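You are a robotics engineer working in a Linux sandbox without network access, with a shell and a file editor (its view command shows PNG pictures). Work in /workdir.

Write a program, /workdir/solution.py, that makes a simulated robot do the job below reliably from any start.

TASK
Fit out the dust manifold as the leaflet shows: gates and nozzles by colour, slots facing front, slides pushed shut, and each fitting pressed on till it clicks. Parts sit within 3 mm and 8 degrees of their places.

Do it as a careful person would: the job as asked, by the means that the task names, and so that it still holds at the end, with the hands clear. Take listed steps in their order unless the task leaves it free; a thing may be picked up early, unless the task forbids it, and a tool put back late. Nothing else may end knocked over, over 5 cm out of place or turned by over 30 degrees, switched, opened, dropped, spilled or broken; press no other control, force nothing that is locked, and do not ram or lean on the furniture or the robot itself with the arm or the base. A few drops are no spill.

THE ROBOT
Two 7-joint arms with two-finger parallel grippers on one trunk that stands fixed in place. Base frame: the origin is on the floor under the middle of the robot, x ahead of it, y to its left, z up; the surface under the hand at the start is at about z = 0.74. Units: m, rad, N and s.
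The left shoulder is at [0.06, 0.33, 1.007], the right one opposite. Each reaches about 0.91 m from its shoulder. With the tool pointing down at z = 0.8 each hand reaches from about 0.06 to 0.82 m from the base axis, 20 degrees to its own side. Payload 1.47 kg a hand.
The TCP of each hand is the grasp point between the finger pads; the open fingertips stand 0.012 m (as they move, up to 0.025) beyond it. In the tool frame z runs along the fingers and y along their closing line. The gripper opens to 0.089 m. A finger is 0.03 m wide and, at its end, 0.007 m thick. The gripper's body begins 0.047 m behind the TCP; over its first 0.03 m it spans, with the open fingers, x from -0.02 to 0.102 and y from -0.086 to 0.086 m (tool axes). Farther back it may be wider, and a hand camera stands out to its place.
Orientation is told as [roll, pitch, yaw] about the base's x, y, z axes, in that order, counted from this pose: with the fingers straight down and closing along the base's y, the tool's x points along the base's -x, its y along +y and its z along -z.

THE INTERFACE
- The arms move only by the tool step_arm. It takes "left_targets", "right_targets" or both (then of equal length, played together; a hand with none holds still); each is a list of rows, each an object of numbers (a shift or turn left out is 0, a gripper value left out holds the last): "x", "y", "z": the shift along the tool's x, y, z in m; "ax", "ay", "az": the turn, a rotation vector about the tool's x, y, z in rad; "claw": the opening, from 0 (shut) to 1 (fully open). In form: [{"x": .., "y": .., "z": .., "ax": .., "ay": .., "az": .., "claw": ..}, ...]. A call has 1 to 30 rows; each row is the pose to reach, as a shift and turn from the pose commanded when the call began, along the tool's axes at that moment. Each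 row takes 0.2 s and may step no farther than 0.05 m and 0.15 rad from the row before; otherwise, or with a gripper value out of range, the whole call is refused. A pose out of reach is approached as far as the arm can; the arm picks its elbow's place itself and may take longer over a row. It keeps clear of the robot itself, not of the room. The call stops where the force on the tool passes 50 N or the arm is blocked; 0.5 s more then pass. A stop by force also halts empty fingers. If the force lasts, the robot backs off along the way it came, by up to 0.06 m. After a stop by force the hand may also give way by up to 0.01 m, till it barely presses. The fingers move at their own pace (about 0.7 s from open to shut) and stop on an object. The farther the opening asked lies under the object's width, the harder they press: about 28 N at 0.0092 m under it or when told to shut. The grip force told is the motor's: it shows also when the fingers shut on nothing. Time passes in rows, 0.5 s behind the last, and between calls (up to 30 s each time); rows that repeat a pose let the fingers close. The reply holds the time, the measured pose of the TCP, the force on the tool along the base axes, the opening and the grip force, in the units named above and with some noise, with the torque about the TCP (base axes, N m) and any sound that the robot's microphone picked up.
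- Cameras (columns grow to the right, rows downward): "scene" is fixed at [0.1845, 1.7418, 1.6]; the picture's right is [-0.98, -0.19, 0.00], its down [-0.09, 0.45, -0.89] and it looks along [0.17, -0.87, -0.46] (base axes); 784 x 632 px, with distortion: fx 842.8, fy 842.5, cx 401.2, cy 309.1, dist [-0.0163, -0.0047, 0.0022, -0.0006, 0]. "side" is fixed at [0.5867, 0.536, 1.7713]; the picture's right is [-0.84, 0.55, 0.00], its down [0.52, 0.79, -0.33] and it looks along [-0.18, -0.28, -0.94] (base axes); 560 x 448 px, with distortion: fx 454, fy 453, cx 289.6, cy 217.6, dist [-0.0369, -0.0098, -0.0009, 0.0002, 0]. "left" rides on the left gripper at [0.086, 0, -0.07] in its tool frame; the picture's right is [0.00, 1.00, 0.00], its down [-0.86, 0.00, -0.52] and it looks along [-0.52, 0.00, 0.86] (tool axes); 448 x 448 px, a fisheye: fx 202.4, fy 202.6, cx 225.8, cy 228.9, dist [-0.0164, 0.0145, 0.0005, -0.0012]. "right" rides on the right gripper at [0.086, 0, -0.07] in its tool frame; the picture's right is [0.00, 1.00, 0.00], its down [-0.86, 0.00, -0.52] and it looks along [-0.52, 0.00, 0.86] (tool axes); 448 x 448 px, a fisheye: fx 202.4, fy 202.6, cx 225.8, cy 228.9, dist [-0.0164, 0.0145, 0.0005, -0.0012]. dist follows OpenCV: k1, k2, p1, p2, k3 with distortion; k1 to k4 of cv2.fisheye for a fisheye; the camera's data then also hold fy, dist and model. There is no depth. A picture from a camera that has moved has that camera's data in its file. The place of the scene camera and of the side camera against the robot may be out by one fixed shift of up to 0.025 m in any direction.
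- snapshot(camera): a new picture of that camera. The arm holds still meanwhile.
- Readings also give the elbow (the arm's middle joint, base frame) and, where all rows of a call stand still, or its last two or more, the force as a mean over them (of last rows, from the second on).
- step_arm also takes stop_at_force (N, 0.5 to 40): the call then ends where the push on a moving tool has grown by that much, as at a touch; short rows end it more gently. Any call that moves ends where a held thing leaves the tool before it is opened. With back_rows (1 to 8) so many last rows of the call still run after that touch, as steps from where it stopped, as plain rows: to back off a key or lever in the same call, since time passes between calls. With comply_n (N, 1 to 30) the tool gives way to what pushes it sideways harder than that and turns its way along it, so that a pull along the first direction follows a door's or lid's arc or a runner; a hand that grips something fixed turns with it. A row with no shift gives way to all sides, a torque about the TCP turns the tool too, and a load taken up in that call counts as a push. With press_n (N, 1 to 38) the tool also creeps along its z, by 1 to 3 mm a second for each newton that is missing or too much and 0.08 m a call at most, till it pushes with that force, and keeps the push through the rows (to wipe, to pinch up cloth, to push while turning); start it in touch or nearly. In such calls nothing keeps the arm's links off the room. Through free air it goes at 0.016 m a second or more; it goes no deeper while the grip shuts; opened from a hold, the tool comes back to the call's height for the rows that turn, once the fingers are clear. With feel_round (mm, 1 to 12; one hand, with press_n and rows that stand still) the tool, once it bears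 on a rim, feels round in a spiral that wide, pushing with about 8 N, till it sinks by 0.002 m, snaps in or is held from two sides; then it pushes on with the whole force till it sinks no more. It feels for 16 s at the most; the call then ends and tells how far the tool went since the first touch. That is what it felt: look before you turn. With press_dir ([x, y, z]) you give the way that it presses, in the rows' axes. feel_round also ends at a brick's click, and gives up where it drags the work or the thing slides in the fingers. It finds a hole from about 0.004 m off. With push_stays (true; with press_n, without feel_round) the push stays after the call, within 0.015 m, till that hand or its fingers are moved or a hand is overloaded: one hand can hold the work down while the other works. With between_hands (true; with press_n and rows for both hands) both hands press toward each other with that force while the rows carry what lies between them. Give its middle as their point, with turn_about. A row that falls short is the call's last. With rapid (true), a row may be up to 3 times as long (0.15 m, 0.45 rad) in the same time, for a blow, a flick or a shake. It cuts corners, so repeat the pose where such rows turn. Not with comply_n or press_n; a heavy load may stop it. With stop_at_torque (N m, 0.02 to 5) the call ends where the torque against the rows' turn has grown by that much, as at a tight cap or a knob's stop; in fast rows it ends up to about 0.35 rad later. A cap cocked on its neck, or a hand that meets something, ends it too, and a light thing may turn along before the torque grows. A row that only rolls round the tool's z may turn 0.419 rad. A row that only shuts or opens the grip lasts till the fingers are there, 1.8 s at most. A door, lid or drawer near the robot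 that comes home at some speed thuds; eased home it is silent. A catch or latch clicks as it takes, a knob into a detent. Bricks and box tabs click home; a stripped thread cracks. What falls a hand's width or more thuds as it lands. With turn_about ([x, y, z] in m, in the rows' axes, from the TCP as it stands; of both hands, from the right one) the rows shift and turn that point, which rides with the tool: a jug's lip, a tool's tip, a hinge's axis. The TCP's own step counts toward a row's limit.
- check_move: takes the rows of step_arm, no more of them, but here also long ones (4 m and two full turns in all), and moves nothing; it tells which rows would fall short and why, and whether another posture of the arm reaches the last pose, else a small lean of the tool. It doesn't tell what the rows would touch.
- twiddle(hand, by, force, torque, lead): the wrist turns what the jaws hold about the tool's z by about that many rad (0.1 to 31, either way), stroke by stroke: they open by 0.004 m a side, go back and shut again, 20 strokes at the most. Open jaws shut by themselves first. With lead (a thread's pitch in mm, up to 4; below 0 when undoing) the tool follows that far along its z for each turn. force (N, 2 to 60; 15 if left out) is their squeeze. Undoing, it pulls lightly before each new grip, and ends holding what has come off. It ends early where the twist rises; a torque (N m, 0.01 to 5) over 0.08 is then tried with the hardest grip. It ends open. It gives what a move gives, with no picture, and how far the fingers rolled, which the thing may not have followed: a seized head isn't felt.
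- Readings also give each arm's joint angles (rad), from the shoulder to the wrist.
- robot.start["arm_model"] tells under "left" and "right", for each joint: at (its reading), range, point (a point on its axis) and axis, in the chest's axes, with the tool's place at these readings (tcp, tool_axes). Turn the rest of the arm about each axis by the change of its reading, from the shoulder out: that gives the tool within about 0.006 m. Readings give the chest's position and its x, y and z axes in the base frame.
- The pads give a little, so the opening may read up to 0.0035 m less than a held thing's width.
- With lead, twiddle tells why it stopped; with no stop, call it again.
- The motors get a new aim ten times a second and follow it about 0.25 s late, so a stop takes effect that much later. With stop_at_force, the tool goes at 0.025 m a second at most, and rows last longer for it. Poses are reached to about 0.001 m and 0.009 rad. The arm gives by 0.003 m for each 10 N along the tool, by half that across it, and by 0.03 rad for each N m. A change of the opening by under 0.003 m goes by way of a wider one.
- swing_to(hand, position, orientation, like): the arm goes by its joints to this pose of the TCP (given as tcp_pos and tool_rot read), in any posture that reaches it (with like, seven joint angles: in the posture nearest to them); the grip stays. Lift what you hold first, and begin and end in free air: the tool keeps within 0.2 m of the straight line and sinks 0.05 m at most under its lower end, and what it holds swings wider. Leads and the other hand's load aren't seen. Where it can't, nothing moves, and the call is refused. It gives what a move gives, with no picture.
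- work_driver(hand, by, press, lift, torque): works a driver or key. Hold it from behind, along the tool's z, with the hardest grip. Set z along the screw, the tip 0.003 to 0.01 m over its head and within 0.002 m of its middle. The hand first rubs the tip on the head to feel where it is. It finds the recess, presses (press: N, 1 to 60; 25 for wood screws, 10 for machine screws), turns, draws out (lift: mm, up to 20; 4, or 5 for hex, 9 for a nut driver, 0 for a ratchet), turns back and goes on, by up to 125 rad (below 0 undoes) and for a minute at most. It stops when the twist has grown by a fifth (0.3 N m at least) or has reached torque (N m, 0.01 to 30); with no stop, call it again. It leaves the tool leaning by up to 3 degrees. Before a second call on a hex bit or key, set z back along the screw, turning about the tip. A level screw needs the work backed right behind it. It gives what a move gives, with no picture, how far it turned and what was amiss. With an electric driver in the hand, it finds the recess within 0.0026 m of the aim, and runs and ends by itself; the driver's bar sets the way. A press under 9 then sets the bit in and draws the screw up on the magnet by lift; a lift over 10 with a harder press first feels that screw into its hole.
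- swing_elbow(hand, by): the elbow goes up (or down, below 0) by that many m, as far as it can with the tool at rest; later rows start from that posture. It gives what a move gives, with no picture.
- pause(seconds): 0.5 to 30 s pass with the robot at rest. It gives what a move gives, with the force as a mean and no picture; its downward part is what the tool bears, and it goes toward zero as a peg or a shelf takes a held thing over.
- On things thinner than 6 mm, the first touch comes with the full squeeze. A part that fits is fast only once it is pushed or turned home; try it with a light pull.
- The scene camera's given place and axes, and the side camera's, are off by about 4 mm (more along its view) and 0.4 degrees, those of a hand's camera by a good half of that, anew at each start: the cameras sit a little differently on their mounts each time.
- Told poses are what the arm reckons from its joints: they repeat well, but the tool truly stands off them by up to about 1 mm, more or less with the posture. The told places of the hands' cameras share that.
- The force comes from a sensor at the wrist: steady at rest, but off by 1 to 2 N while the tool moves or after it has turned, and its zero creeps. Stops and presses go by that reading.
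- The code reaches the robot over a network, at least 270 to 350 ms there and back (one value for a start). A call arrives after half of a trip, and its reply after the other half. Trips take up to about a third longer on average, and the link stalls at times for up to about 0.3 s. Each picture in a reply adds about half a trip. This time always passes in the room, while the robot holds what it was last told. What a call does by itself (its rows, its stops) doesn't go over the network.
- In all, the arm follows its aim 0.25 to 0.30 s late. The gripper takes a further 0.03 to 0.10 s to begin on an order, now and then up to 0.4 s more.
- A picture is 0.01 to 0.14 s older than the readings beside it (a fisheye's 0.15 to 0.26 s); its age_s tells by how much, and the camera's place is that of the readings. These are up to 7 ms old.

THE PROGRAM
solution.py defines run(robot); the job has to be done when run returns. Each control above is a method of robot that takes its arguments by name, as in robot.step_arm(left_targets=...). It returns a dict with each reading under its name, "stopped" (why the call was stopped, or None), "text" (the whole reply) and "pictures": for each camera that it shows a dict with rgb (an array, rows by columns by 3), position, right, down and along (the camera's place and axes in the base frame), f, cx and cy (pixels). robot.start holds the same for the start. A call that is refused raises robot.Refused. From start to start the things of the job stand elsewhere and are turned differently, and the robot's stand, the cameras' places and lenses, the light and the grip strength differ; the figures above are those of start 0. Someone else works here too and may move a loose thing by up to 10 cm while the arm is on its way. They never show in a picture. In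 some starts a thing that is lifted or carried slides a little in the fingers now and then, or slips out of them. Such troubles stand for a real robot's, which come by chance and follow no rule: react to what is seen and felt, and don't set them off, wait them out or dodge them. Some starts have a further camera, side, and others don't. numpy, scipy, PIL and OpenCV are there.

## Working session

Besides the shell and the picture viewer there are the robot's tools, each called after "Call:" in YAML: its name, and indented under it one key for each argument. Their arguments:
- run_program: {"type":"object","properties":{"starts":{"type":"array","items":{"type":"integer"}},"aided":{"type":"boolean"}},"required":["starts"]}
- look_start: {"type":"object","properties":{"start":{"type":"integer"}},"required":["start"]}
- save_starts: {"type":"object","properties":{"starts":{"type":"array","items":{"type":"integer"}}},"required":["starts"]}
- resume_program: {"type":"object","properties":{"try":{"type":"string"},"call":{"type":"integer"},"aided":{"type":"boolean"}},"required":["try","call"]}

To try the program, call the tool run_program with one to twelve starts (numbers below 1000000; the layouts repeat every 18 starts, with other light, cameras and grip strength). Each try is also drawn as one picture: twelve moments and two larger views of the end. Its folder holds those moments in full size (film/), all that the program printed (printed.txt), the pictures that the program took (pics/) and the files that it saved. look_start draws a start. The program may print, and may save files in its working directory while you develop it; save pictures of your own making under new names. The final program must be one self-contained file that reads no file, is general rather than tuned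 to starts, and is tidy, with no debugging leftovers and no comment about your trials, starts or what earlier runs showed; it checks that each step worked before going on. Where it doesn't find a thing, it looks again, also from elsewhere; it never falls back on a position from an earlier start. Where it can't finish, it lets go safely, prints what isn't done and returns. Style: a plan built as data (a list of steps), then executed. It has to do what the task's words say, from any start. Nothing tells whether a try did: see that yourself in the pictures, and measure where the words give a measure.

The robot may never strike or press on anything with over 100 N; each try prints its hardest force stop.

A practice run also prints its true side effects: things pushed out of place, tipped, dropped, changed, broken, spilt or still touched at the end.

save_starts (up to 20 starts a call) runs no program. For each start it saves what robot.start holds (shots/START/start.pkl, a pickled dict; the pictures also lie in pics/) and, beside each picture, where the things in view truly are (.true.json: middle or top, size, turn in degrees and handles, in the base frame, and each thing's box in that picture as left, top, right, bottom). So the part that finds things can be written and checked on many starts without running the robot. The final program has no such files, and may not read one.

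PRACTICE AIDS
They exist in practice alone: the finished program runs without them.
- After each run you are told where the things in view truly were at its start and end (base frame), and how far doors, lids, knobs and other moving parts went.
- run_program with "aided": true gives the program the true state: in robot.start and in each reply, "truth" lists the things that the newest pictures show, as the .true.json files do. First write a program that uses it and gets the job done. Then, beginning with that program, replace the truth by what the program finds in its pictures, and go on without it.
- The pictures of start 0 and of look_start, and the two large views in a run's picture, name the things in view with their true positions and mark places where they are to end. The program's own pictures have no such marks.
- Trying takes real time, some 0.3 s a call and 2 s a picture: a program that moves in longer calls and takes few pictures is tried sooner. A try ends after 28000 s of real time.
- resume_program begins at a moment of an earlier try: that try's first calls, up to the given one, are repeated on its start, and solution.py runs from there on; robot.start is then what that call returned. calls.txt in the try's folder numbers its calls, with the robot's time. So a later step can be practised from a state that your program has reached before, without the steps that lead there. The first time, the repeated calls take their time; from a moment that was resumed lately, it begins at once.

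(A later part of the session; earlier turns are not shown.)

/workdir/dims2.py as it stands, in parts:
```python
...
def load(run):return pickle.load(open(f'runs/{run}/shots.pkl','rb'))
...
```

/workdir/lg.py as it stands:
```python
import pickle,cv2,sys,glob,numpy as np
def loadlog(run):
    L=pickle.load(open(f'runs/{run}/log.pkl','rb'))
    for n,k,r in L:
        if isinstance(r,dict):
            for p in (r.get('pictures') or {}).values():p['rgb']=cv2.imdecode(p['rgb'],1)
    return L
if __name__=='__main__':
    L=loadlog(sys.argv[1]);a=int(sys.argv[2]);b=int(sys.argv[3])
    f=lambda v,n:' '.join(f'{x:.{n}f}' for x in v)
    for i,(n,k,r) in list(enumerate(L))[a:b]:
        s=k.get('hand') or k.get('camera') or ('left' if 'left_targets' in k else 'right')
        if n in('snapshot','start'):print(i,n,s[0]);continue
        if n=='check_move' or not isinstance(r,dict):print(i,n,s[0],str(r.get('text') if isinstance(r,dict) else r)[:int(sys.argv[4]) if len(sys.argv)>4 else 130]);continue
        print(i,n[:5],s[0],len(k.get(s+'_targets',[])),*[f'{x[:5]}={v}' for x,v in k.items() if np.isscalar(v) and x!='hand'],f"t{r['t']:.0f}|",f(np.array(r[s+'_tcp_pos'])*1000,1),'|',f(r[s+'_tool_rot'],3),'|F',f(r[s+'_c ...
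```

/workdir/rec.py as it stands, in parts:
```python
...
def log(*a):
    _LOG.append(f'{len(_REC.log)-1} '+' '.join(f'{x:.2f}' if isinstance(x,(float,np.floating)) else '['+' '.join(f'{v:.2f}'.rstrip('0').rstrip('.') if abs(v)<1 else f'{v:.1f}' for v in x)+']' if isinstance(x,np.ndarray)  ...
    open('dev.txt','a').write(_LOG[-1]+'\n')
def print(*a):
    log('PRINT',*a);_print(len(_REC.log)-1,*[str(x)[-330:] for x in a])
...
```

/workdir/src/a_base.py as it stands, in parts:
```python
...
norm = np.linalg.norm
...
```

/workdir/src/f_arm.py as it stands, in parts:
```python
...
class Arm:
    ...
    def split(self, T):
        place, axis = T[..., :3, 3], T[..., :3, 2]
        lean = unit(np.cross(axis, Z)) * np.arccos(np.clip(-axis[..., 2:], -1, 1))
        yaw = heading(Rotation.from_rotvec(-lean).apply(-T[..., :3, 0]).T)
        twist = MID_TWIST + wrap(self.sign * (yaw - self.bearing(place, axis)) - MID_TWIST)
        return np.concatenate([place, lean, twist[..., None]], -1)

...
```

Call:
run_program:
  starts: [2,3,4,5,6,7,8,9,10,11,12,13]
  aided: true

```text
start 2: the program ran to its end; ended at 630 s after 350 calls; force stops 0; side effects: none; picture: runs/008_start2/film.png
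truly, at the start (base frame, m): gate slide middle [0.566, 0.188, 0.751], turned -68.0 degrees; gate slide middle [0.61, 0.036, 0.751], turned 9.0 degrees; gate slide middle [0.528, 0.06, 0.751], turned 94.0 degrees; blast gate middle [0.47, 0.331, 0.765], turned -103.0 degrees; hose nozzle middle [0.587, -0.139, 0.769], turned -120.0 degrees; blast gate middle [0.59, 0.392, 0.765], turned -79.0 degrees; hose nozzle middle [0.454, -0.023, 0.767], turned -62.0 degrees; blast gate middle [0.591, 0.301, 0.765], turned -59.0 degrees; hose nozzle middle [0.629, -0.231, 0.765], turned 130.0 degrees; pipe end cap middle [0.664, 0.536, 0.773], turned 32.0 degrees; vacuum hose cuff middle [0.689, -0.13, 0.773], turned 26.0 degrees; pipe rest middle [0.69, -0.13, 0.746], turned -78.0 degrees
truly, at the end (base frame, m): gate slide middle [0.684, 0.045, 0.848], turned -89.0 degrees; gate slide middle [0.684, 0.14, 0.848], turned -90.0 degrees; gate slide middle [0.684, 0.235, 0.848], turned -90.0 degrees; blast gate middle [0.69, 0.235, 0.839], turned -90.0 degrees; hose nozzle middle [0.69, 0.234, 0.876], turned -78.0 degrees; blast gate middle [0.69, 0.14, 0.839], turned -90.0 degrees; hose nozzle middle [0.69, 0.14, 0.873], turned -31.0 degrees; blast gate middle [0.69, 0.045, 0.839], turned -89.0 degrees; hose nozzle middle [0.69, 0.045, 0.871], turned -169.0 degrees; pipe end cap middle [0.69, 0.304, 0.782], turned 180.0 degrees; vacuum hose cuff middle [0.69, -0.036, 0.782], turned 0.0 degrees
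165 shut the yellow gate with a slide: the yellow gate's slide did not go into its slot
350 The manifold is fitted out.
350 calls 351 pics 65 cpu 53

start 3: the program ran to its end; ended at 338 s after 160 calls; force stops 0; side effects: none; picture: runs/008_start3/film.png
truly, at the start (base frame, m): gate slide middle [0.602, 0.004, 0.751], turned 131.0 degrees; gate slide middle [0.553, 0.145, 0.751], turned 21.0 degrees; gate slide middle [0.485, 0.058, 0.751], turned 167.0 degrees; blast gate middle [0.597, 0.259, 0.765], turned 150.0 degrees; hose nozzle middle [0.472, -0.263, 0.769], turned -70.0 degrees; blast gate middle [0.57, 0.449, 0.765], turned -96.0 degrees; hose nozzle middle [0.476, -0.135, 0.767], turned -128.0 degrees; blast gate middle [0.484, 0.304, 0.765], turned -146.0 degrees; hose nozzle middle [0.608, -0.329, 0.765], turned 70.0 degrees; pipe end cap middle [0.712, 0.393, 0.773], turned -8.0 degrees; vacuum hose cuff middle [0.59, -0.224, 0.773], turned 46.0 degrees; pipe rest middle [0.59, -0.224, 0.746], turned -58.0 degrees
truly, at the end (base frame, m): gate slide middle [0.603, 0.055, 0.769], turned -143.0 degrees; gate slide middle [0.553, 0.145, 0.751], turned 21.0 degrees; gate slide middle [0.684, 0.135, 0.848], turned -90.0 degrees; blast gate middle [0.69, 0.135, 0.839], turned -90.0 degrees; hose nozzle middle [0.472, -0.263, 0.769], turned -70.0 degrees; blast gate middle [0.69, 0.04, 0.839], turned -90.0 degrees; hose nozzle middle [0.476, -0.135, 0.767], turned -128.0 degrees; blast gate middle [0.69, -0.055, 0.839], turned -90.0 degrees; hose nozzle middle [0.608, -0.329, 0.765], turned 70.0 degrees; pipe end cap middle [0.717, 0.405, 0.773], turned -25.0 degrees; vacuum hose cuff middle [0.59, -0.224, 0.773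], turned 46.0 degrees
63 press on the yellow gate, slot to the front: the yellow gate left the fingers
153 shut the yellow gate with a slide: the yellow gate's slide left the fingers
158 shut the yellow gate with a slide: no hand can take the yellow gate's slide
160 shut the yellow gate with a slide: no hand can take the yellow gate's slide
160 shut the yellow gate with a slide: no hand can take the yellow gate's slide
160 shut the yellow gate with a slide: no hand can take the yellow gate's slide
160 Not done: shut the yellow gate with a slide; shut the blue gate with a slide; press on the red nozzle; press on the yellow nozzle; press on the blue nozzle; press on the end cap; press on the hose cuff; take the hands clear
160 calls 161 pics 34 cpu 41

start 4: the program ran to its end; ended at 979 s after 557 calls; force stops 0; side effects: none; picture: runs/008_start4/film.png
truly, at the start (base frame, m): gate slide middle [0.562, 0.105, 0.751], turned 47.0 degrees; gate slide middle [0.659, 0.099, 0.751], turned -22.0 degrees; gate slide middle [0.555, -0.061, 0.751], turned -153.0 degrees; blast gate middle [0.629, 0.236, 0.765], turned -65.0 degrees; hose nozzle middle [0.616, -0.159, 0.769], turned -97.0 degrees; blast gate middle [0.598, 0.443, 0.765], turned -128.0 degrees; hose nozzle middle [0.644, -0.075, 0.767], turned -56.0 degrees; blast gate middle [0.53, 0.292, 0.765], turned -87.0 degrees; hose nozzle middle [0.535, -0.368, 0.765], turned 175.0 degrees; pipe end cap middle [0.753, 0.367, 0.773], turned 37.0 degrees; vacuum hose cuff middle [0.707, -0.273, 0.773], turned 47.0 degrees
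truly, at the end (base frame, m): gate slide middle [0.734, 0.04, 0.848], turned -90.0 degrees; gate slide middle [0.734, -0.054, 0.848], turned -90.0 degrees; gate slide middle [0.734, 0.135, 0.848], turned -90.0 degrees; blast gate middle [0.74, 0.135, 0.839], turned -90.0 degrees; hose nozzle middle [0.74, 0.135, 0.875], turned -81.0 degrees; blast gate middle [0.74, 0.04, 0.839], turned -90.0 degrees; hose nozzle middle [0.74, 0.04, 0.873], turned -56.0 degrees; blast gate middle [0.74, -0.055, 0.839], turned -90.0 degrees; hose nozzle middle [0.74, -0.054, 0.872], turned -113.0 degrees; pipe end cap middle [0.74, 0.204, 0.782], turned 180.0 degrees; vacuum hose cuff middle [0.74, -0.167, 0.767], turned 0.0 degrees
106 shut the red gate with a slide: the red gate's slide has slid too far in the fingers
311 press on the hose cuff: the hose cuff did not click
378 press on the hose cuff: the hose cuff could not be taken
437 press on the hose cuff: the hose cuff could not be taken
496 press on the hose cuff: the hose cuff could not be taken
555 press on the hose cuff: the hose cuff could not be taken
557 Not done: press on the hose cuff; take the hands clear
557 calls 558 pics 125 cpu 134

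start 5: the program ran to its end; ended at 533 s after 279 calls; force stops 0; side effects: none; picture: runs/008_start5/film.png
truly, at the start (base frame, m): gate slide middle [0.384, 0.269, 0.751], turned -62.0 degrees; gate slide middle [0.43, 0.174, 0.751], turned -74.0 degrees; gate slide middle [0.513, 0.013, 0.751], turned -153.0 degrees; blast gate middle [0.491, 0.338, 0.765], turned -120.0 degrees; hose nozzle middle [0.382, -0.143, 0.769], turned -112.0 degrees; blast gate middle [0.362, 0.523, 0.765], turned -29.0 degrees; hose nozzle middle [0.379, -0.022, 0.767], turned 26.0 degrees; blast gate middle [0.405, 0.373, 0.765], turned -87.0 degrees; hose nozzle middle [0.518, -0.155, 0.765], turned 173.0 degrees; pipe end cap middle [0.543, 0.488, 0.773], turned 10.0 degrees; vacuum hose cuff middle [0.509, -0.252, 0.773], turned 9.0 degrees; pipe rest middle [0.509, -0.252, 0.746], turned -95.0 degrees
truly, at the end (base frame, m): gate slide middle [0.584, 0.14, 0.848], turned -90.0 degrees; gate slide middle [0.584, 0.045, 0.848], turned -90.0 degrees; gate slide middle [0.584, 0.235, 0.848], turned -90.0 degrees; blast gate middle [0.59, 0.235, 0.839], turned -90.0 degrees; hose nozzle middle [0.59, 0.234, 0.876], turned -82.0 degrees; blast gate middle [0.59, 0.14, 0.839], turned -90.0 degrees; hose nozzle middle [0.59, 0.14, 0.873], turned 57.0 degrees; blast gate middle [0.59, 0.045, 0.839], turned -90.0 degrees; hose nozzle middle [0.59, 0.047, 0.873], turned 143.0 degrees; pipe end cap middle [0.59, 0.304, 0.782], turned 180.0 degrees; vacuum hose cuff middle [0.59, -0.036, 0.782], turned -180.0 degrees; pipe rest middle [0.543, 0.488, 0.746], turned -99.0 degrees
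100 shut the red gate with a slide: the red gate's slide has slid too far in the fingers
279 The manifold is fitted out.
279 calls 280 pics 55 cpu 44

start 6: the program ran to its end; ended at 657 s after 301 calls; force stops 0; side effects: none; picture: runs/008_start6/film.png
truly, at the start (base frame, m): gate slide middle [0.469, 0.148, 0.751], turned -77.0 degrees; gate slide middle [0.562, 0.085, 0.751], turned 48.0 degrees; gate slide middle [0.456, 0.006, 0.751], turned 151.0 degrees; blast gate middle [0.63, 0.179, 0.765], turned -99.0 degrees; hose nozzle middle [0.602, -0.166, 0.769], turned -118.0 degrees; blast gate middle [0.636, 0.385, 0.765], turned -116.0 degrees; hose nozzle middle [0.518, -0.146, 0.767], turned 72.0 degrees; blast gate middle [0.45, 0.245, 0.765], turned -120.0 degrees; hose nozzle middle [0.64, -0.362, 0.765], turned 97.0 degrees; pipe end cap middle [0.744, 0.417, 0.773], turned -3.0 degrees; vacuum hose cuff middle [0.731, -0.324, 0.773], turned 11.0 degrees
truly, at the end (base frame, m): gate slide middle [0.469, 0.148, 0.751], turned -77.0 degrees; gate slide middle [0.562, 0.085, 0.751], turned 48.0 degrees; gate slide middle [0.456, 0.006, 0.751], turned 151.0 degrees; blast gate middle [0.69, 0.135, 0.839], turned -90.0 degrees; hose nozzle middle [0.602, -0.166, 0.769], turned -118.0 degrees; blast gate middle [0.69, 0.04, 0.839], turned -90.0 degrees; hose nozzle middle [0.513, -0.154, 0.767], turned 67.0 degrees; blast gate middle [0.545, -0.059, 0.765], turned 105.0 degrees; hose nozzle middle [0.64, -0.362, 0.765], turned 97.0 degrees; pipe end cap middle [0.744, 0.417, 0.773], turned -3.0 degrees; vacuum hose cuff middle [0.731, -0.324, 0.773], turned 11.0 degrees
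85 press on the blue gate, slot to the front: the left arm did not get there: it fell short
143 press on the blue gate, slot to the front: the blue gate did not click
193 press on the blue gate, slot to the front: the blue gate did not click
242 press on the blue gate, slot to the front: the blue gate did not click
291 press on the blue gate, slot to the front: the blue gate did not click
301 Not done: press on the blue gate, slot to the front; shut the red gate with a slide; shut the yellow gate with a slide; shut the blue gate with a slide; press on the red nozzle; press on the yellow nozzle; press on the blue nozzle; press on the end cap; press on the hose cuff; take the hands clear
301 calls 302 pics 47 cpu 40

start 7: the program ran to its end; ended at 574 s after 314 calls; force stops 0; side effects: none; picture: runs/008_start7/film.png
truly, at the start (base frame, m): gate slide middle [0.442, 0.291, 0.751], turned -116.0 degrees; gate slide middle [0.334, 0.149, 0.751], turned -33.0 degrees; gate slide middle [0.49, -0.021, 0.751], turned -88.0 degrees; blast gate middle [0.439, 0.379, 0.765], turned 80.0 degrees; hose nozzle middle [0.348, -0.097, 0.769], turned -57.0 degrees; blast gate middle [0.502, 0.571, 0.765], turned -116.0 degrees; hose nozzle middle [0.415, 0.003, 0.767], turned -7.0 degrees; blast gate middle [0.313, 0.384, 0.765], turned -61.0 degrees; hose nozzle middle [0.435, -0.271, 0.765], turned -119.0 degrees; pipe end cap middle [0.558, 0.465, 0.773], turned 41.0 degrees; vacuum hose cuff middle [0.59, -0.089, 0.773], turned 25.0 degrees; pipe rest middle [0.59, -0.089, 0.746], turned -79.0 degrees
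truly, at the end (base frame, m): gate slide middle [0.534, 0.14, 0.848], turned -90.0 degrees; gate slide middle [0.534, 0.045, 0.848], turned -90.0 degrees; gate slide middle [0.534, 0.232, 0.852], turned -90.0 degrees; blast gate middle [0.54, 0.234, 0.843], turned -90.0 degrees; hose nozzle middle [0.539, 0.228, 0.88], turned -26.0 degrees; blast gate middle [0.54, 0.14, 0.839], turned -90.0 degrees; hose nozzle middle [0.54, 0.14, 0.873], turned 23.0 degrees; blast gate middle [0.54, 0.045, 0.839], turned -90.0 degrees; hose nozzle middle [0.54, 0.045, 0.871], turned -60.0 degrees; pipe end cap middle [0.54, 0.304, 0.782], turned 1.0 degrees; vacuum hose cuff middle [0.54, -0.036, 0.782], turned 180.0 degrees; pipe rest middle [0.558, 0.465, 0.746], turned -69.0 degrees
129 shut the red gate with a slide: the red gate's slide has slid too far in the fingers
314 The manifold is fitted out.
314 calls 315 pics 63 cpu 50

start 8: the program ran to its end; ended at 545 s after 278 calls; force stops 0; side effects: none; picture: runs/008_start8/film.png
truly, at the start (base frame, m): gate slide middle [0.52, 0.359, 0.751], turned 127.0 degrees; gate slide middle [0.546, 0.234, 0.751], turned -114.0 degrees; gate slide middle [0.563, 0.018, 0.751], turned 94.0 degrees; blast gate middle [0.495, 0.44, 0.765], turned -88.0 degrees; hose nozzle middle [0.435, -0.008, 0.769], turned -83.0 degrees; blast gate middle [0.544, 0.648, 0.765], turned 38.0 degrees; hose nozzle middle [0.462, 0.078, 0.767], turned 134.0 degrees; blast gate middle [0.533, 0.53, 0.765], turned -40.0 degrees; hose nozzle middle [0.429, -0.153, 0.765], turned 43.0 degrees; pipe end cap middle [0.653, 0.574, 0.773], turned 6.0 degrees; vacuum hose cuff middle [0.703, -0.057, 0.773], turned 18.0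 degrees
truly, at the end (base frame, m): gate slide middle [0.634, 0.145, 0.848], turned -90.0 degrees; gate slide middle [0.634, 0.24, 0.848], turned -91.0 degrees; gate slide middle [0.634, 0.336, 0.848], turned -90.0 degrees; blast gate middle [0.64, 0.335, 0.839], turned -90.0 degrees; hose nozzle middle [0.64, 0.334, 0.876], turned -84.0 degrees; blast gate middle [0.64, 0.24, 0.839], turned -91.0 degrees; hose nozzle middle [0.64, 0.24, 0.873], turned 165.0 degrees; blast gate middle [0.64, 0.145, 0.839], turned -90.0 degrees; hose nozzle middle [0.64, 0.146, 0.872], turned 75.0 degrees; pipe end cap middle [0.64, 0.404, 0.782], turned 180.0 degrees; vacuum hose cuff middle [0.64, 0.064, 0.782], turned -180.0 degrees
278 The manifold is fitted out.
278 calls 279 pics 57 cpu 45

start 9: the program ran to its end; ended at 536 s after 264 calls; force stops 0; side effects: none; picture: runs/008_start9/film.png
truly, at the start (base frame, m): gate slide middle [0.571, 0.325, 0.751], turned -149.0 degrees; gate slide middle [0.537, 0.195, 0.751], turned -108.0 degrees; gate slide middle [0.559, 0.081, 0.751], turned -77.0 degrees; blast gate middle [0.611, 0.418, 0.765], turned -97.0 degrees; hose nozzle middle [0.52, -0.111, 0.769], turned -120.0 degrees; blast gate middle [0.645, 0.64, 0.765], turned -70.0 degrees; hose nozzle middle [0.478, 0.047, 0.767], turned 109.0 degrees; blast gate middle [0.447, 0.492, 0.765], turned -83.0 degrees; hose nozzle middle [0.595, -0.242, 0.765], turned -114.0 degrees; pipe end cap middle [0.704, 0.517, 0.773], turned 57.0 degrees; vacuum hose cuff middle [0.625, -0.121, 0.773], turned 0.0 degrees; pipe rest middle [0.625, -0.121, 0.746], turned -105.0 degrees
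truly, at the end (base frame, m): gate slide middle [0.684, 0.19, 0.848], turned -90.0 degrees; gate slide middle [0.684, 0.095, 0.848], turned -90.0 degrees; gate slide middle [0.684, 0.285, 0.848], turned -90.0 degrees; blast gate middle [0.69, 0.285, 0.839], turned -90.0 degrees; hose nozzle middle [0.69, 0.284, 0.876], turned -77.0 degrees; blast gate middle [0.69, 0.19, 0.839], turned -90.0 degrees; hose nozzle middle [0.69, 0.19, 0.873], turned 142.0 degrees; blast gate middle [0.69, 0.095, 0.839], turned -90.0 degrees; hose nozzle middle [0.69, 0.095, 0.871], turned -69.0 degrees; pipe end cap middle [0.69, 0.354, 0.782], turned 180.0 degrees; vacuum hose cuff middle [0.69, 0.014, 0.782], turned 180.0 degrees
264 The manifold is fitted out.
264 calls 265 pics 54 cpu 44

start 10: the program ran to its end; ended at 925 s after 510 calls; force stops 0; side effects: none; picture: runs/008_start10/film.png
truly, at the start (base frame, m): gate slide middle [0.467, 0.222, 0.751], turned 9.0 degrees; gate slide middle [0.597, 0.087, 0.751], turned 55.0 degrees; gate slide middle [0.47, 0.135, 0.751], turned 57.0 degrees; blast gate middle [0.596, 0.255, 0.765], turned -87.0 degrees; hose nozzle middle [0.524, -0.091, 0.769], turned -168.0 degrees; blast gate middle [0.656, 0.52, 0.765], turned -86.0 degrees; hose nozzle middle [0.609, -0.096, 0.767], turned 98.0 degrees; blast gate middle [0.455, 0.396, 0.765], turned -82.0 degrees; hose nozzle middle [0.516, -0.276, 0.765], turned -175.0 degrees; pipe end cap middle [0.627, 0.376, 0.773], turned 39.0 degrees; vacuum hose cuff middle [0.636, -0.229, 0.773], turned 28.0 degrees; pipe rest middle [0.636, -0.229, 0.746], turned -77.0 degrees; pipe rest middle [0.627, 0.376, 0.746], turned -70.0 degrees
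truly, at the end (base frame, m): gate slide middle [0.684, 0.09, 0.848], turned -90.0 degrees; gate slide middle [0.684, 0.185, 0.848], turned -90.0 degrees; gate slide middle [0.684, -0.004, 0.848], turned -90.0 degrees; blast gate middle [0.69, 0.185, 0.839], turned -90.0 degrees; hose nozzle middle [0.69, 0.184, 0.876], turned 176.0 degrees; blast gate middle [0.69, 0.09, 0.839], turned -90.0 degrees; hose nozzle middle [0.69, 0.09, 0.873], turned 130.0 degrees; blast gate middle [0.69, -0.005, 0.839], turned -90.0 degrees; hose nozzle middle [0.69, -0.005, 0.871], turned -100.0 degrees; pipe end cap middle [0.69, 0.254, 0.782], turned 180.0 degrees; vacuum hose cuff middle [0.69, -0.086, 0.782], turned 2.0 degrees
173 press on the yellow gate, slot to the front: the yellow gate could not be taken
310 shut the red gate with a slide: the red gate's slide did not go into its slot
510 The manifold is fitted out.
510 calls 511 pics 106 cpu 79

start 11: the program ran to its end; ended at 1373 s after 766 calls; force stops 0; side effects: none; picture: runs/008_start11/film.png
truly, at the start (base frame, m): gate slide middle [0.356, 0.323, 0.751], turned 142.0 degrees; gate slide middle [0.483, 0.121, 0.751], turned -43.0 degrees; gate slide middle [0.361, 0.11, 0.751], turned -6.0 degrees; blast gate middle [0.488, 0.367, 0.765], turned -90.0 degrees; hose nozzle middle [0.382, -0.001, 0.769], turned -124.0 degrees; blast gate middle [0.493, 0.564, 0.765], turned -87.0 degrees; hose nozzle middle [0.475, -0.073, 0.767], turned -121.0 degrees; blast gate middle [0.39, 0.419, 0.765], turned -93.0 degrees; hose nozzle middle [0.444, -0.222, 0.765], turned -76.0 degrees; pipe end cap middle [0.507, 0.457, 0.773], turned 55.0 degrees; vacuum hose cuff middle [0.673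, -0.055, 0.773], turned 15.0 degrees; leaflet middle [0.747, 0.307, 0.873], turned -84.0 degrees; pipe rest middle [0.507, 0.457, 0.746], turned -55.0 degrees
truly, at the end (base frame, m): gate slide middle [0.584, 0.19, 0.848], turned -90.0 degrees; gate slide middle [0.584, 0.285, 0.848], turned -90.0 degrees; gate slide middle [0.657, 0.095, 0.766], turned -93.0 degrees; blast gate middle [0.59, 0.285, 0.839], turned -90.0 degrees; hose nozzle middle [0.59, 0.285, 0.875], turned -93.0 degrees; blast gate middle [0.59, 0.19, 0.839], turned -90.0 degrees; hose nozzle middle [0.59, 0.19, 0.873], turned -76.0 degrees; blast gate middle [0.647, 0.096, 0.771], turned -93.0 degrees; hose nozzle middle [0.434, 0.182, 0.763], turned -66.0 degrees; pipe end cap middle [0.507, 0.457, 0.773], turned 55.0 degrees; vacuum hose cuff middle [0.673, -0.055, 0.773], turned 15.0 degrees; pipe rest middle [0.507, 0.457, 0.746], turned -55.0 degrees
106 shut the red gate with a slide: the red gate's slide left the fingers
121 shut the red gate with a slide: the red gate's slide left the fingers
228 press on the yellow nozzle: the yellow nozzle left the fingers
303 press on the yellow nozzle: the yellow nozzle left the fingers
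339 press on the blue nozzle: the right arm did not get there: it fell short
401 press on the blue nozzle: the blue nozzle has slid too far in the fingers
520 press on the blue nozzle: the blue nozzle could not be taken
642 press on the blue nozzle: the blue nozzle could not be taken
764 press on the blue nozzle: the blue nozzle could not be taken
766 Not done: press on the blue nozzle; press on the end cap; press on the hose cuff; take the hands clear
766 calls 767 pics 146 cpu 137

start 12: the program ran to its end; ended at 551 s after 271 calls; force stops 0; side effects: none; picture: runs/008_start12/film.png
truly, at the start (base frame, m): gate slide middle [0.611, 0.189, 0.751], turned -95.0 degrees; gate slide middle [0.635, 0.019, 0.751], turned -84.0 degrees; gate slide middle [0.537, 0.101, 0.751], turned -100.0 degrees; blast gate middle [0.634, 0.29, 0.765], turned -93.0 degrees; hose nozzle middle [0.586, -0.091, 0.769], turned -179.0 degrees; blast gate middle [0.547, 0.497, 0.765], turned -9.0 degrees; hose nozzle middle [0.674, -0.11, 0.767], turned -120.0 degrees; blast gate middle [0.557, 0.418, 0.765], turned -90.0 degrees; hose nozzle middle [0.698, -0.348, 0.765], turned -146.0 degrees; pipe end cap middle [0.69, 0.455, 0.773], turned 20.0 degrees; vacuum hose cuff middle [0.692, -0.22, 0.773], turned -11.0 degrees
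truly, at the end (base frame, m): gate slide middle [0.734, -0.005, 0.848], turned -90.0 degrees; gate slide middle [0.734, 0.09, 0.848], turned -90.0 degrees; gate slide middle [0.734, 0.185, 0.848], turned -90.0 degrees; blast gate middle [0.74, 0.185, 0.839], turned -90.0 degrees; hose nozzle middle [0.74, 0.185, 0.875], turned -150.0 degrees; blast gate middle [0.74, 0.09, 0.839], turned -90.0 degrees; hose nozzle middle [0.74, 0.09, 0.873], turned -88.0 degrees; blast gate middle [0.74, -0.005, 0.839], turned -90.0 degrees; hose nozzle middle [0.74, -0.005, 0.871], turned -85.0 degrees; pipe end cap middle [0.74, 0.254, 0.782], turned 180.0 degrees; vacuum hose cuff middle [0.74, -0.086, 0.782], turned 180.0 degrees
271 The manifold is fitted out.
271 calls 272 pics 56 cpu 46

start 13: the program ran to its end; ended at 614 s after 310 calls; force stops 1, the hardest at 57 N; side effects: none; picture: runs/008_start13/film.png
truly, at the start (base frame, m): gate slide middle [0.377, 0.289, 0.751], turned -140.0 degrees; gate slide middle [0.358, 0.194, 0.751], turned -64.0 degrees; gate slide middle [0.47, 0.188, 0.751], turned -81.0 degrees; blast gate middle [0.512, 0.295, 0.765], turned -76.0 degrees; hose nozzle middle [0.394, -0.073, 0.769], turned -8.0 degrees; blast gate middle [0.46, 0.568, 0.765], turned 179.0 degrees; hose nozzle middle [0.525, 0.016, 0.767], turned -61.0 degrees; blast gate middle [0.447, 0.382, 0.765], turned -86.0 degrees; hose nozzle middle [0.434, -0.204, 0.765], turned -36.0 degrees; pipe end cap middle [0.567, 0.43, 0.773], turned 36.0 degrees; vacuum hose cuff middle [0.526, -0.145, 0.773], turned -10.0 degrees; pipe rest middle [0.567, 0.43, 0.746], turned -74.0 degrees; pipe rest middle [0.526, -0.145, 0.746], turned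 -115.0 degrees; leaflet middle [0.832, 0.296, 0.873], turned -97.0 degrees
truly, at the end (base frame, m): gate slide middle [0.584, 0.19, 0.848], turned -90.0 degrees; gate slide middle [0.584, 0.095, 0.848], turned -90.0 degrees; gate slide middle [0.584, 0.285, 0.848], turned -90.0 degrees; blast gate middle [0.59, 0.285, 0.839], turned -90.0 degrees; hose nozzle middle [0.59, 0.284, 0.876], turned 22.0 degrees; blast gate middle [0.59, 0.19, 0.839], turned -90.0 degrees; hose nozzle middle [0.59, 0.19, 0.873], turned -78.0 degrees; blast gate middle [0.59, 0.095, 0.839], turned -90.0 degrees; hose nozzle middle [0.59, 0.096, 0.871], turned -6.0 degrees; pipe end cap middle [0.59, 0.354, 0.782], turned 180.0 degrees; vacuum hose cuff middle [0.59, 0.005, 0.786], turned -87.0 degrees; pipe rest middle [0.567, 0.43, 0.746], turned -74.0 degrees
256 press on the hose cuff: the left arm did not get there: it fell short
273 press on the hose cuff: the hose cuff is not in sight
285 press on the hose cuff: the hose cuff is not in sight
297 press on the hose cuff: the hose cuff is not in sight
308 press on the hose cuff: the hose cuff is not in sight
310 Not done: press on the hose cuff; take the hands clear
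310 calls 311 pics 64 cpu 59
```

```bash
cd /workdir && cat > ch.py <<'E'
import pickle,sys,numpy as np
L=pickle.load(open(f'runs/{sys.argv[1]}/log.pkl','rb'));a=int(sys.argv[2]) if len(sys.argv)>2 else 0;b=int(sys.argv[3]) if len(sys.argv)>3 else 9999
seen=[]
for i,(n,k,r) in enumerate(L):
    if isinstance(r,dict):
        for t in r.get('truth') or []:
            c=np.array(t['centre'])*1e3
            if not any(m==t['name'] and np.linalg.norm(c-d)<1.2 and abs((y-t['yaw']+90)%180-90)<3 for m,d,y in seen):
                seen.append((t['name'],c,t['yaw']))
                if a<=i<=b:print(i,t['name'].split()[-1],c.round(1),t['yaw'],(np.array(t['size'])*1e3).round())
E
python - <<'E'
import pickle
L=pickle.load(open('/workdir/runs/008_start7/log.pkl','rb'));print(L[0][2]['truth'][0])
E
python ch.py 008_start7 255; awk '$1>=262' runs/008_start7/dev.txt | cut -c1-130; python lg.py 008_start7 278 292
```

```text
{'name': 'gate slide', 'centre': [0.442, 0.291, 0.751], 'size': [0.044, 0.059, 0.022], 'yaw': -116.0, 'tilt': 0, 'foot_top_z': [0.74, 0.762]}
257 nozzle [ 434. -271.  795.] -120.0 [48. 48. 50.]
258 nozzle [490.  45. 904.] -60.0 [48. 48. 50.]
259 nozzle [489.  44. 904.] -60.0 [48. 48. 50.]
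260 nozzle [540.  45. 896.] -60.0 [48. 48. 50.]
261 nozzle [540.  45. 876.] -60.0 [48. 48. 50.]
262 nozzle [540.  45. 871.] -60.0 [48. 48. 50.]
277 cap [557. 465. 773.] 33.0 [54. 54. 28.]
278 cap [557. 466. 803.] 32.0 [54. 54. 28.]
279 cap [540. 322. 854.] 18.0 [54. 54. 28.]
281 cap [540. 332. 781.] -74.0 [54. 54. 28.]
282 cap [540. 306. 782.] -66.0 [54. 54. 28.]
283 cap [540. 305. 782.] -69.0 [54. 54. 28.]
284 cap [540. 305. 782.] -72.0 [54. 54. 28.]
285 cap [540. 304. 782.] -7.0 [54. 54. 28.]
286 cap [540. 304. 782.] 1.0 [54. 54. 28.]
287 slide [534. 232. 852.] -90.0 [44. 59. 22.]
287 gate [540. 234. 843.] -90.0 [56. 58. 50.]
287 nozzle [539. 228. 880.] -26.0 [48. 48. 58.]
301 cuff [590. -89. 773.] -166.0 [54. 54. 52.]
302 cuff [590. -90. 803.] -161.0 [54. 54. 52.]
303 cuff [539. -51. 855.] -174.0 [54. 54. 52.]
305 cuff [540. -61. 780.] -171.0 [54. 54. 52.]
306 cuff [540. -37. 782.] -158.0 [54. 54. 52.]
307 cuff [540. -36. 782.] -177.0 [54. 54. 52.]
308 cuff [540. -36. 782.] 180.0 [54. 54. 52.]
262  left 0.54 [0.13 -0.43 -0.54] snap
267  manifold off [-0.47 0.18 0.6]
267 SEATED blue nozzle 0.85 [0.19 0.16 0.46] [-0.02 0 0.02]
271  plan left 0.88 96 [0 -0 4.8] [-0 -0 4.8] [8.1 0 6.0] 54.00
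273  see end cap 0.91 [-0.08 -0.41 0] 0.07
276  at grasp end cap 0.76 [0.22 -0.65 0] -0.31
280  manifold off [-0.27 -0.99 0.47]
280  held 0.74 [1.0 -0.08 -0.61] [0 0.25 0.03]
280    slid? 0.79 [2.1 -0.06 -1.1] [0.01 -0.87 -0.03]
280    slid? 0.79 [2.2 -0.05 -1.1] [0.01 -1.2 -0.04]
280    slid? 0.77 [1.9 -0.04 -1.1] [0.01 -0.17 -0.05]
280    slid? 0.76 [2.0 -0.04 -1.1] [0.01 -0.4 -0.04]
280    slid? 0.78 [2.2 -0.05 -1.1] [0.02 -1.0 -0.04]
280    slid? 0.74 [1.7 -0.04 -0.98] [0 0.16 -0.03]
280    slid? 0.56 [-1.8 -0.02 5.6] [0 -4.6 -0]
280    slid? 0.55 [-0.2 -0.04 3.7] [0 -5.7 0.01]
280    slid? 0.51 [-4.4 -0.1 6.6] [-0 12.4 0.01]
282  left 2.13 [-0.18 -2.1 -0.32] 
283  left 1.63 [-0.08 -1.6 -0.22] 
284  left 1.63 [0.12 -1.6 -0.62] 
285  left 0.63 snap
290  manifold off [-0.06 -1.2 0.79]
290 SEATED end cap 0.96 [-0.01 0.57 0.27] [-0.02 -0.23 -0.01]
293  see hose cuff 0.76 [-5.3 1.9 0] -1.44
293  votes [1.0 -1.0]
295  plan left 0.39 8 [0 0 2.4] [0 0 2.2] [8.1 0 3.0] 54.00
297  see hose cuff 0.79 [1.6 1.1 0] 0.13
300  at grasp hose cuff 0.55 [0.25 -0.58 0] -0.85
304  manifold off [0.44 0.12 0.53]
304  held 0.54 [0.82 0 -1.3] [-0 -0.72 0.05]
304    slid? 0.71 [1.7 -0.01 -2.8] [0.01 -0.03 -0.08]
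304    slid? 0.61 [-0.14 0.19 0.22] [0.02 -10.9 -0.08]
304    slid? 0.63 [2.6 -0 -5.4] [0.04 7.4 0.21]
304    slid? 0.70 [1.7 -0.02 -2.7] [0.01 -0.4 -0.1]
304    slid? 0.69 [1.6 -0.02 -2.5] [0.01 -1 -0.12]
304    slid? 0.70 [1.8 -0.02 -2.9] [0.01 0.58 -0.05]
304    slid? 0.48 [0.71 -0.02 -0.34] [-0 -2.6 0.02]
304    slid? 0.56 [1.3 -0.03 -1.7] [0.01 -2.4 -0.1]
304    slid? 0.33 [-3.9 0.03 10.8] [-0.01 14.9 0.04]
306  left 3.22 [0.22 3.2 -2.1] 
307  left 2.32 [-0.08 2.3 -2.3] snap
312  manifold off [0.46 0.89 0.85]
312 SEATED hose cuff 0.78 [-0.18 1.1 0.82] [-0.02 0.29 -0.01]
314 PRINT The manifold is fitted out.
314 PRINT calls 315 pics 63 cpu 50
278 step_ l 4 t508| 556.1 469.9 811.1 | 0.000 0.005 -1.203 |F -0 0 -0 |g53.0 |q 0.3 0.4 -0.6 2.0 0.4 0.8 1.4  
279 step_ l 7 t510| 539.9 326.1 862.9 | 0.000 0.005 -1.573 |F 0 1 -1 |g53.0 |q 0.5 0.2 -0.6 2.2 0.1 0.8 1.5  
280 snapshot l
281 step_ l 7 t514| 540.3 336.0 789.3 | 0.002 0.028 -1.571 |F 0 1 -1 |g53.0 |q 0.5 0.4 -0.5 2.2 0.2 0.6 1.4  
282 step_ l 14 stop_=7 t518| 540.4 310.0 790.2 | 0.001 0.019 -1.569 |F -1 5 3 |g53.0 |q 0.5 0.4 -0.5 2.2 0.2 0.6 1.4  
283 step_ l 6 press=14 t520| 540.3 309.5 790.1 | 0.004 0.018 -1.562 |F -2 15 3 |g53.0 |q 0.5 0.4 -0.5 2.2 0.2 0.6 1.5  
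284 step_ l 6 press=18 t522| 540.1 309.5 790.5 | 0.005 0.016 -1.559 |F -2 18 3 |g53.0 |q 0.5 0.4 -0.5 2.2 0.2 0.6 1.5  
285 step_ l 6 press=24 t524| 540.2 308.5 790.5 | 0.004 0.012 -1.562 |F 0 25 2 |g53.7 |q 0.5 0.4 -0.5 2.2 0.2 0.6 1.5 snap 
286 step_ l 1 t526| 540.1 308.5 790.4 | 0.005 0.005 -1.564 |F 0 0 0 |g66.3 |q 0.5 0.4 -0.5 2.2 0.3 0.6 1.4  
287 step_ l 5 t528| 540.6 290.1 864.5 | 0.000 0.026 -1.572 |F 0 0 -0 |g66.3 |q 0.6 0.2 -0.5 2.1 0.1 0.8 1.6 pop 
288 step_ l 1 t529| 540.1 306.1 864.3 | 0.000 0.024 -1.572 |F -0 0 0 |g66.3 |q 0.6 0.2 -0.5 2.1 0.1 0.8 1.6  
289 step_ l 1 t530| 539.9 306.6 864.2 | 0.000 0.026 -1.573 |F 0 0 -0 |g88.7 |q 0.6 0.2 -0.5 2.1 0.1 0.8 1.6  
290 snapshot l
291 check_move l every row is in reach
```

```bash
cd /workdir && python - <<'E'
import pickle,glob,re,collections
C=collections.Counter();H=collections.Counter()
for f in glob.glob('runs/00[78]_*/log.pkl'):
    for n,k,r in pickle.load(open(f,'rb')):
        if isinstance(r,dict):
            if r.get('stopped'):C[re.sub(r'-?[\d.]+|left|right','#',r['stopped'])]+=1
            if r.get('heard'):H[str(r['heard'])]+=1
        else:C[str(r)]+=1
for s,c in C.most_common():print(c,s[:420])
print(H)
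E
echo; python lg.py 008_start13 240 258; python ch.py 008_start13 235 ; awk '$1>=236 && $1<=256' runs/008_start13/dev.txt | grep -v slid| cut -c1-130
```

```text
197 stopped in row # (# hand): the force on the tool changed by as much as was asked; the commanded pose now lies on the row's line, as far along as the tool got
33 stopped in row # (# hand): it sank and bears again, or is held from two sides; the commanded pose is now the measured one
6 stopped in row # (# hand): the held thing # the tool; the commanded pose is now the measured one
1 stopped in row # (# hand): the force on the tool passed its limit at # N (the readings are from after the stop); the commanded pose is now the measured one
Counter({'snap': 102, 'thud': 3, 'pop': 2})

240 check_move l every row is in reach
241 step_ l 30 t484| 528.7 -114.4 926.1 | 0.005 0.000 1.372 |F -0 0 -1 |g88.8 |q 0.3 0.8 0.8 1.2 -0.6 1.4 -0.7  
242 step_ l 6 t486| 524.0 -150.0 855.7 | 0.000 -0.005 1.145 |F -0 -1 -0 |g88.8 |q 0.4 1.0 0.8 1.2 -0.7 1.3 -0.9  
243 snapshot l
244 step_ l 3 t488| 524.9 -147.9 825.5 | 0.004 0.003 1.136 |F -0 -0 -0 |g66.0 |q 0.3 1.0 0.8 1.2 -0.7 1.2 -0.9  
245 step_ l 9 stop_=7 t491| 524.2 -147.8 780.6 | 0.004 0.003 1.136 |F -0 0 -0 |g66.0 |q 0.3 1.1 0.8 1.2 -0.7 1.1 -0.9  
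246 snapshot l
247 step_ l 1 t493| 524.4 -147.6 780.9 | 0.004 0.003 1.136 |F -0 0 -0 |g53.2 |q 0.3 1.1 0.8 1.2 -0.7 1.1 -0.9  
248 step_ l 4 t495| 524.7 -147.4 810.6 | 0.004 0.003 1.136 |F -0 0 -1 |g53.2 |q 0.3 1.0 0.8 1.2 -0.7 1.2 -0.9  
249 step_ l 7 t498| 589.1 -6.3 862.3 | 0.000 -0.001 1.567 |F -0 0 -0 |g53.2 |q 0.0 0.8 0.8 1.4 -0.6 1.2 -0.7  
250 snapshot l
251 step_ l 8 t504| 590.7 -17.3 792.4 | -0.002 0.168 1.571 |F -0 -0 -0 |g53.2 |q -0.0 0.9 0.8 1.6 -0.6 0.9 -0.7  
252 step_ l 14 stop_=7 t507| 589.6 1.1 794.3 | -0.004 0.171 1.566 |F -0 -1 2 |g53.2 |q -0.1 0.9 0.8 1.6 -0.6 0.8 -0.7  stopped in row 13 (left hand):
253 step_ l 6 press=14 t509| 589.1 2.2 794.3 | -0.004 0.171 1.555 |F 4 -14 -2 |g53.2 |q -0.1 0.9 0.8 1.6 -0.6 0.8 -0.7  
254 step_ l 6 press=18 t511| 588.9 3.1 793.9 | -0.005 0.168 1.552 |F 7 -17 -4 |g53.2 |q -0.1 0.8 0.8 1.6 -0.6 0.8 -0.8  
255 step_ l 6 press=24 t514| 589.0 3.9 793.8 | -0.007 0.162 1.546 |F 10 -24 -6 |g53.2 |q -0.1 0.8 0.8 1.6 -0.6 0.8 -0.8  
256 step_ l 6 t516| 590.0 3.7 793.2 | 0.005 0.143 1.574 |F -6 9 7 |g53.2 |q -0.1 0.9 0.8 1.6 -0.6 0.9 -0.7  
257 check_move l every row is in reach
235 nozzle [590. 284. 876.] 22.0 [48. 48. 58.]
247 cuff [ 526. -145.  773.] 155.0 [54. 54. 52.]
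248 cuff [ 526. -145.  803.] 155.0 [54. 54. 52.]
249 cuff [589.  -3. 854.] 98.0 [54. 54. 52.]
250 cuff [589.  -4. 854.] 101.0 [54. 54. 52.]
251 cuff [591. -16. 784.] -90.0 [54. 54. 52.]
252 cuff [590.   2. 786.] -89.0 [54. 54. 52.]
253 cuff [590.   4. 786.] -90.0 [54. 54. 52.]
255 cuff [589.   5. 785.] -89.0 [54. 54. 52.]
256 cuff [590.   5. 785.] -92.0 [54. 54. 52.]
261 cuff [590.   5. 786.] -87.0 [54. 54. 52.]
238  manifold off [0.02 -0.91 0.3]
238 SEATED end cap 0.97 [-0.06 0.62 0.08] [-0.01 0.54 -0.01]
240  plan left 0.39 4 [0 -0 1.9] [0 -0 2.1] [-8.1 0 3.0] 54.00
243  see hose cuff 0.77 [0.6 2.1 0] -0.20
246  at grasp hose cuff 0.58 [0 0.29 0] -0.48
250  manifold off [1.0 -0.12 0.14]
250  held 0.59 [-0.06 -0.02 -0.58] [-0.01 -0.36 0.02]
252  left 9.61 [0.72 9.6 -2.0] 
253  left 8.51 [1.2 8.5 -2.0] 
254  left 7.61 [1.4 7.6 -1.6] 
255  left 6.81 
256 PRINT press on the hose cuff: the left arm did not get there: it fell short
```

```bash
cd /workdir && awk '$1>=76 && $1<=145' runs/008_start6/dev.txt | grep -v "slid\|manif" | cut -c1-130|head -40; python lg.py 008_start6 82 87;  python ch.py 008_start6 76 125
```

```text
77  see blue gate 0.95 [1 0.57 0] 0.05
80  at grasp blue gate 0.74 [-0.56 -0.5 0] -0.12
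84  held 0.82 [0.27 -0.01 -0.31] [-0.02 -0.03 -0.02]
85 PRINT press on the blue gate, slot to the front: the left arm did not get there: it fell short
87  plan left -1.60 2 [0 -0 1.2] [0 -0.35 3.3] [-3.0 -0.01 6.7] 56.00
96 lost yellow nozzle 0.49
96 found yellow nozzle 0.71 [512.6 -154.5 767.0] [0 0 1.0] False
99 found blue gate 0.91 [408.5 -136.8 769.3] [-0.91 -0 0.41] False
102  see blue gate 0.89 [0.11 0.19 -0] 0.45
102  votes [0.88 -2.0 0 0]
106  plan right 2.41 8 [-0.36 0.52 3.1] [0.52 0 1.8] [0 -3.7 6.4] 58.00
111  at grasp blue gate 0.72 [0.35 -0.31 -0] -0.07
115  held 0.84 [0.92 0.13 -0.19] [0.16 1.0 0.04]
117  left 1.04 [-0.2 -0.29 -1.0] 
118  left 0.84 [-0.3 -0.29 -0.84] 
119  left 0.74 [-0.4 -0.29 -0.74] 
120  left 0.64 
125  held 0.89 [-0.01 0.04 -0.04] [-0.03 -0.7 -0.02]
127  left 0.78 [-0.41 -0.12 -0.78] 
128  left 0.68 [-0.51 -0.12 -0.68] 
129  left 0.58 [-0.61 -0.12 -0.58] 
130  left 0.38 
135  held 0.91 [0.17 0.02 -0.28] [-0.04 -0.77 -0.03]
137  left 15.96 [-0.35 -0.06 -16.0] 
138  left 0.26 [-0.25 0.54 -0.26] 
139  left 0.06 [-0.35 0.44 -0.06] 
140  left 0.06 
143 PRINT press on the blue gate, slot to the front: the blue gate did not click
145  plan right -1.43 2 [0 -0 1.2] [0.52 -0 1.9] [-0.27 -4.8 4.6] 58.00
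82 step_ l 4 t177| 447.6 246.6 802.3 | -0.003 0.347 2.616 |F 0 0 -0 |g55.9 |q 1.7 -0.4 -1.7 2.7 -1.1 0.2 0.4  
83 step_ l 16 t181| 637.1 -55.2 879.2 | 0.001 0.346 -3.141 |F -0 -0 -0 |g55.9 |q 3.1 -1.1 -1.9 1.4 -1.4 1.2 1.2  
84 snapshot l
85 step_ l 6 t183| 664.2 -54.0 879.8 | 0.004 0.344 -3.140 |F -0 -1 -0 |g55.9 |q 3.1 -1.4 -1.6 1.2 -1.7 1.5 1.2  
86 check_move l every row is in reach
82 gate [450. 245. 795.] -120.0 [56. 58. 50.]
83 gate [640. -56. 873.] -90.0 [56. 58. 50.]
85 gate [667. -55. 873.] -90.0 [56. 58. 50.]
88 gate [668. -53. 883.] -90.0 [56. 58. 50.]
89 gate [668. -53. 857.] -90.0 [56. 58. 50.]
90 nozzle [ 513. -154.  767.] 67.0 [48. 48. 54.]
90 gate [509. -80. 782.] -79.0 [56. 58. 50.]
91 gate [ 410. -136.  768.] 35.0 [56. 58. 50.]
113 gate [ 409. -136.  798.] 35.0 [56. 58. 50.]
114 gate [641. -53. 872.] 90.0 [56. 58. 50.]
116 gate [690. -54. 861.] 90.0 [56. 58. 50.]
117 gate [690. -54. 839.] 90.0 [56. 58. 50.]
122 gate [690. -54. 849.] 90.0 [56. 58. 50.]
123 gate [690. -55. 862.] 90.0 [56. 58. 50.]
124 gate [640. -55. 871.] 90.0 [56. 58. 50.]
```

```bash
cd /workdir && sed -i "s/,t\['yaw'\],(np.array(t\['size'\])\*1e3).round())/,t['yaw'],t.get('tilt'))/" ch.py && python ch.py 008_start6 86 125; python lg.py 008_start6 87 96; python - <<'E'
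from lg import *
L=loadlog('008_start6')
g=lambda L,i:cv2.resize(L[i][2]['pictures'][L[i][1]['camera']]['rgb'][100:350,100:350,::-1],None,fx=1.5,fy=1.5,interpolation=cv2.INTER_CUBIC)
ids=[i for i in range(84,150) if L[i][0]=='snapshot'];print(ids)
cv2.imwrite('v/a.png',np.hstack([g(L,i) for i in (99,102,108,115)]))
E
```

```text
88 gate [668. -53. 883.] -90.0 0
89 gate [668. -53. 857.] -90.0 0
90 nozzle [ 513. -154.  767.] 67.0 0
90 gate [509. -80. 782.] -79.0 79
91 gate [ 410. -136.  768.] 35.0 115
113 gate [ 409. -136.  798.] 35.0 116
114 gate [641. -53. 872.] 90.0 178
116 gate [690. -54. 861.] 90.0 180
117 gate [690. -54. 839.] 90.0 180
122 gate [690. -54. 849.] 90.0 179
123 gate [690. -55. 862.] 90.0 179
124 gate [640. -55. 871.] 90.0 179
87 check_move l every row is in reach
88 step_ l 16 t185| 665.3 -52.3 889.4 | 0.006 0.348 -3.131 |F 0 0 -0 |g55.9 |q 3.1 -1.3 -1.6 1.2 -1.6 1.5 1.2  
89 step_ l 25 stop_=5 t188| 665.4 -52.3 863.8 | 0.004 0.348 -3.131 |F 0 0 0 |g55.9 |q 3.1 -1.4 -1.6 1.3 -1.7 1.4 1.2  stopped in row 9 (left hand): 
90 step_ l 1 t189| 665.4 -52.3 863.8 | 0.004 0.348 -3.131 |F -0 0 0 |g68.1 |q 3.1 -1.4 -1.6 1.3 -1.7 1.4 1.2  
91 step_ l 5 t191| 639.2 -51.9 933.8 | 0.004 0.348 -3.133 |F 0 0 -0 |g68.1 |q 3.0 -1.2 -1.6 1.3 -1.6 1.5 1.2  
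92 step_ l 10 t194| 377.7 121.0 1030.2 | -0.003 0.003 -3.062 |F -0 0 0 |g68.1 |q 2.3 -1.2 -1.0 2.1 -1.0 1.9 1.5  
93 swing l 0 t198| 300.0 580.3 1051.7 | -0.004 0.000 2.007 |F 0 -0 0 |g68.1 |q 0.3 -0.8 -0.8 2.2 -0.5 1.5 -1.4  
94 check_move l every row is in reach
95 step_ l 19 t204| 631.4 -31.8 945.9 | -0.178 -0.073 0.595 |F 0 -0 1 |g88.8 |q 1.0 0.7 -0.6 1.3 0.4 1.1 -2.2  
[84, 96, 99, 102, 108, 111, 115, 125, 135, 147]
```

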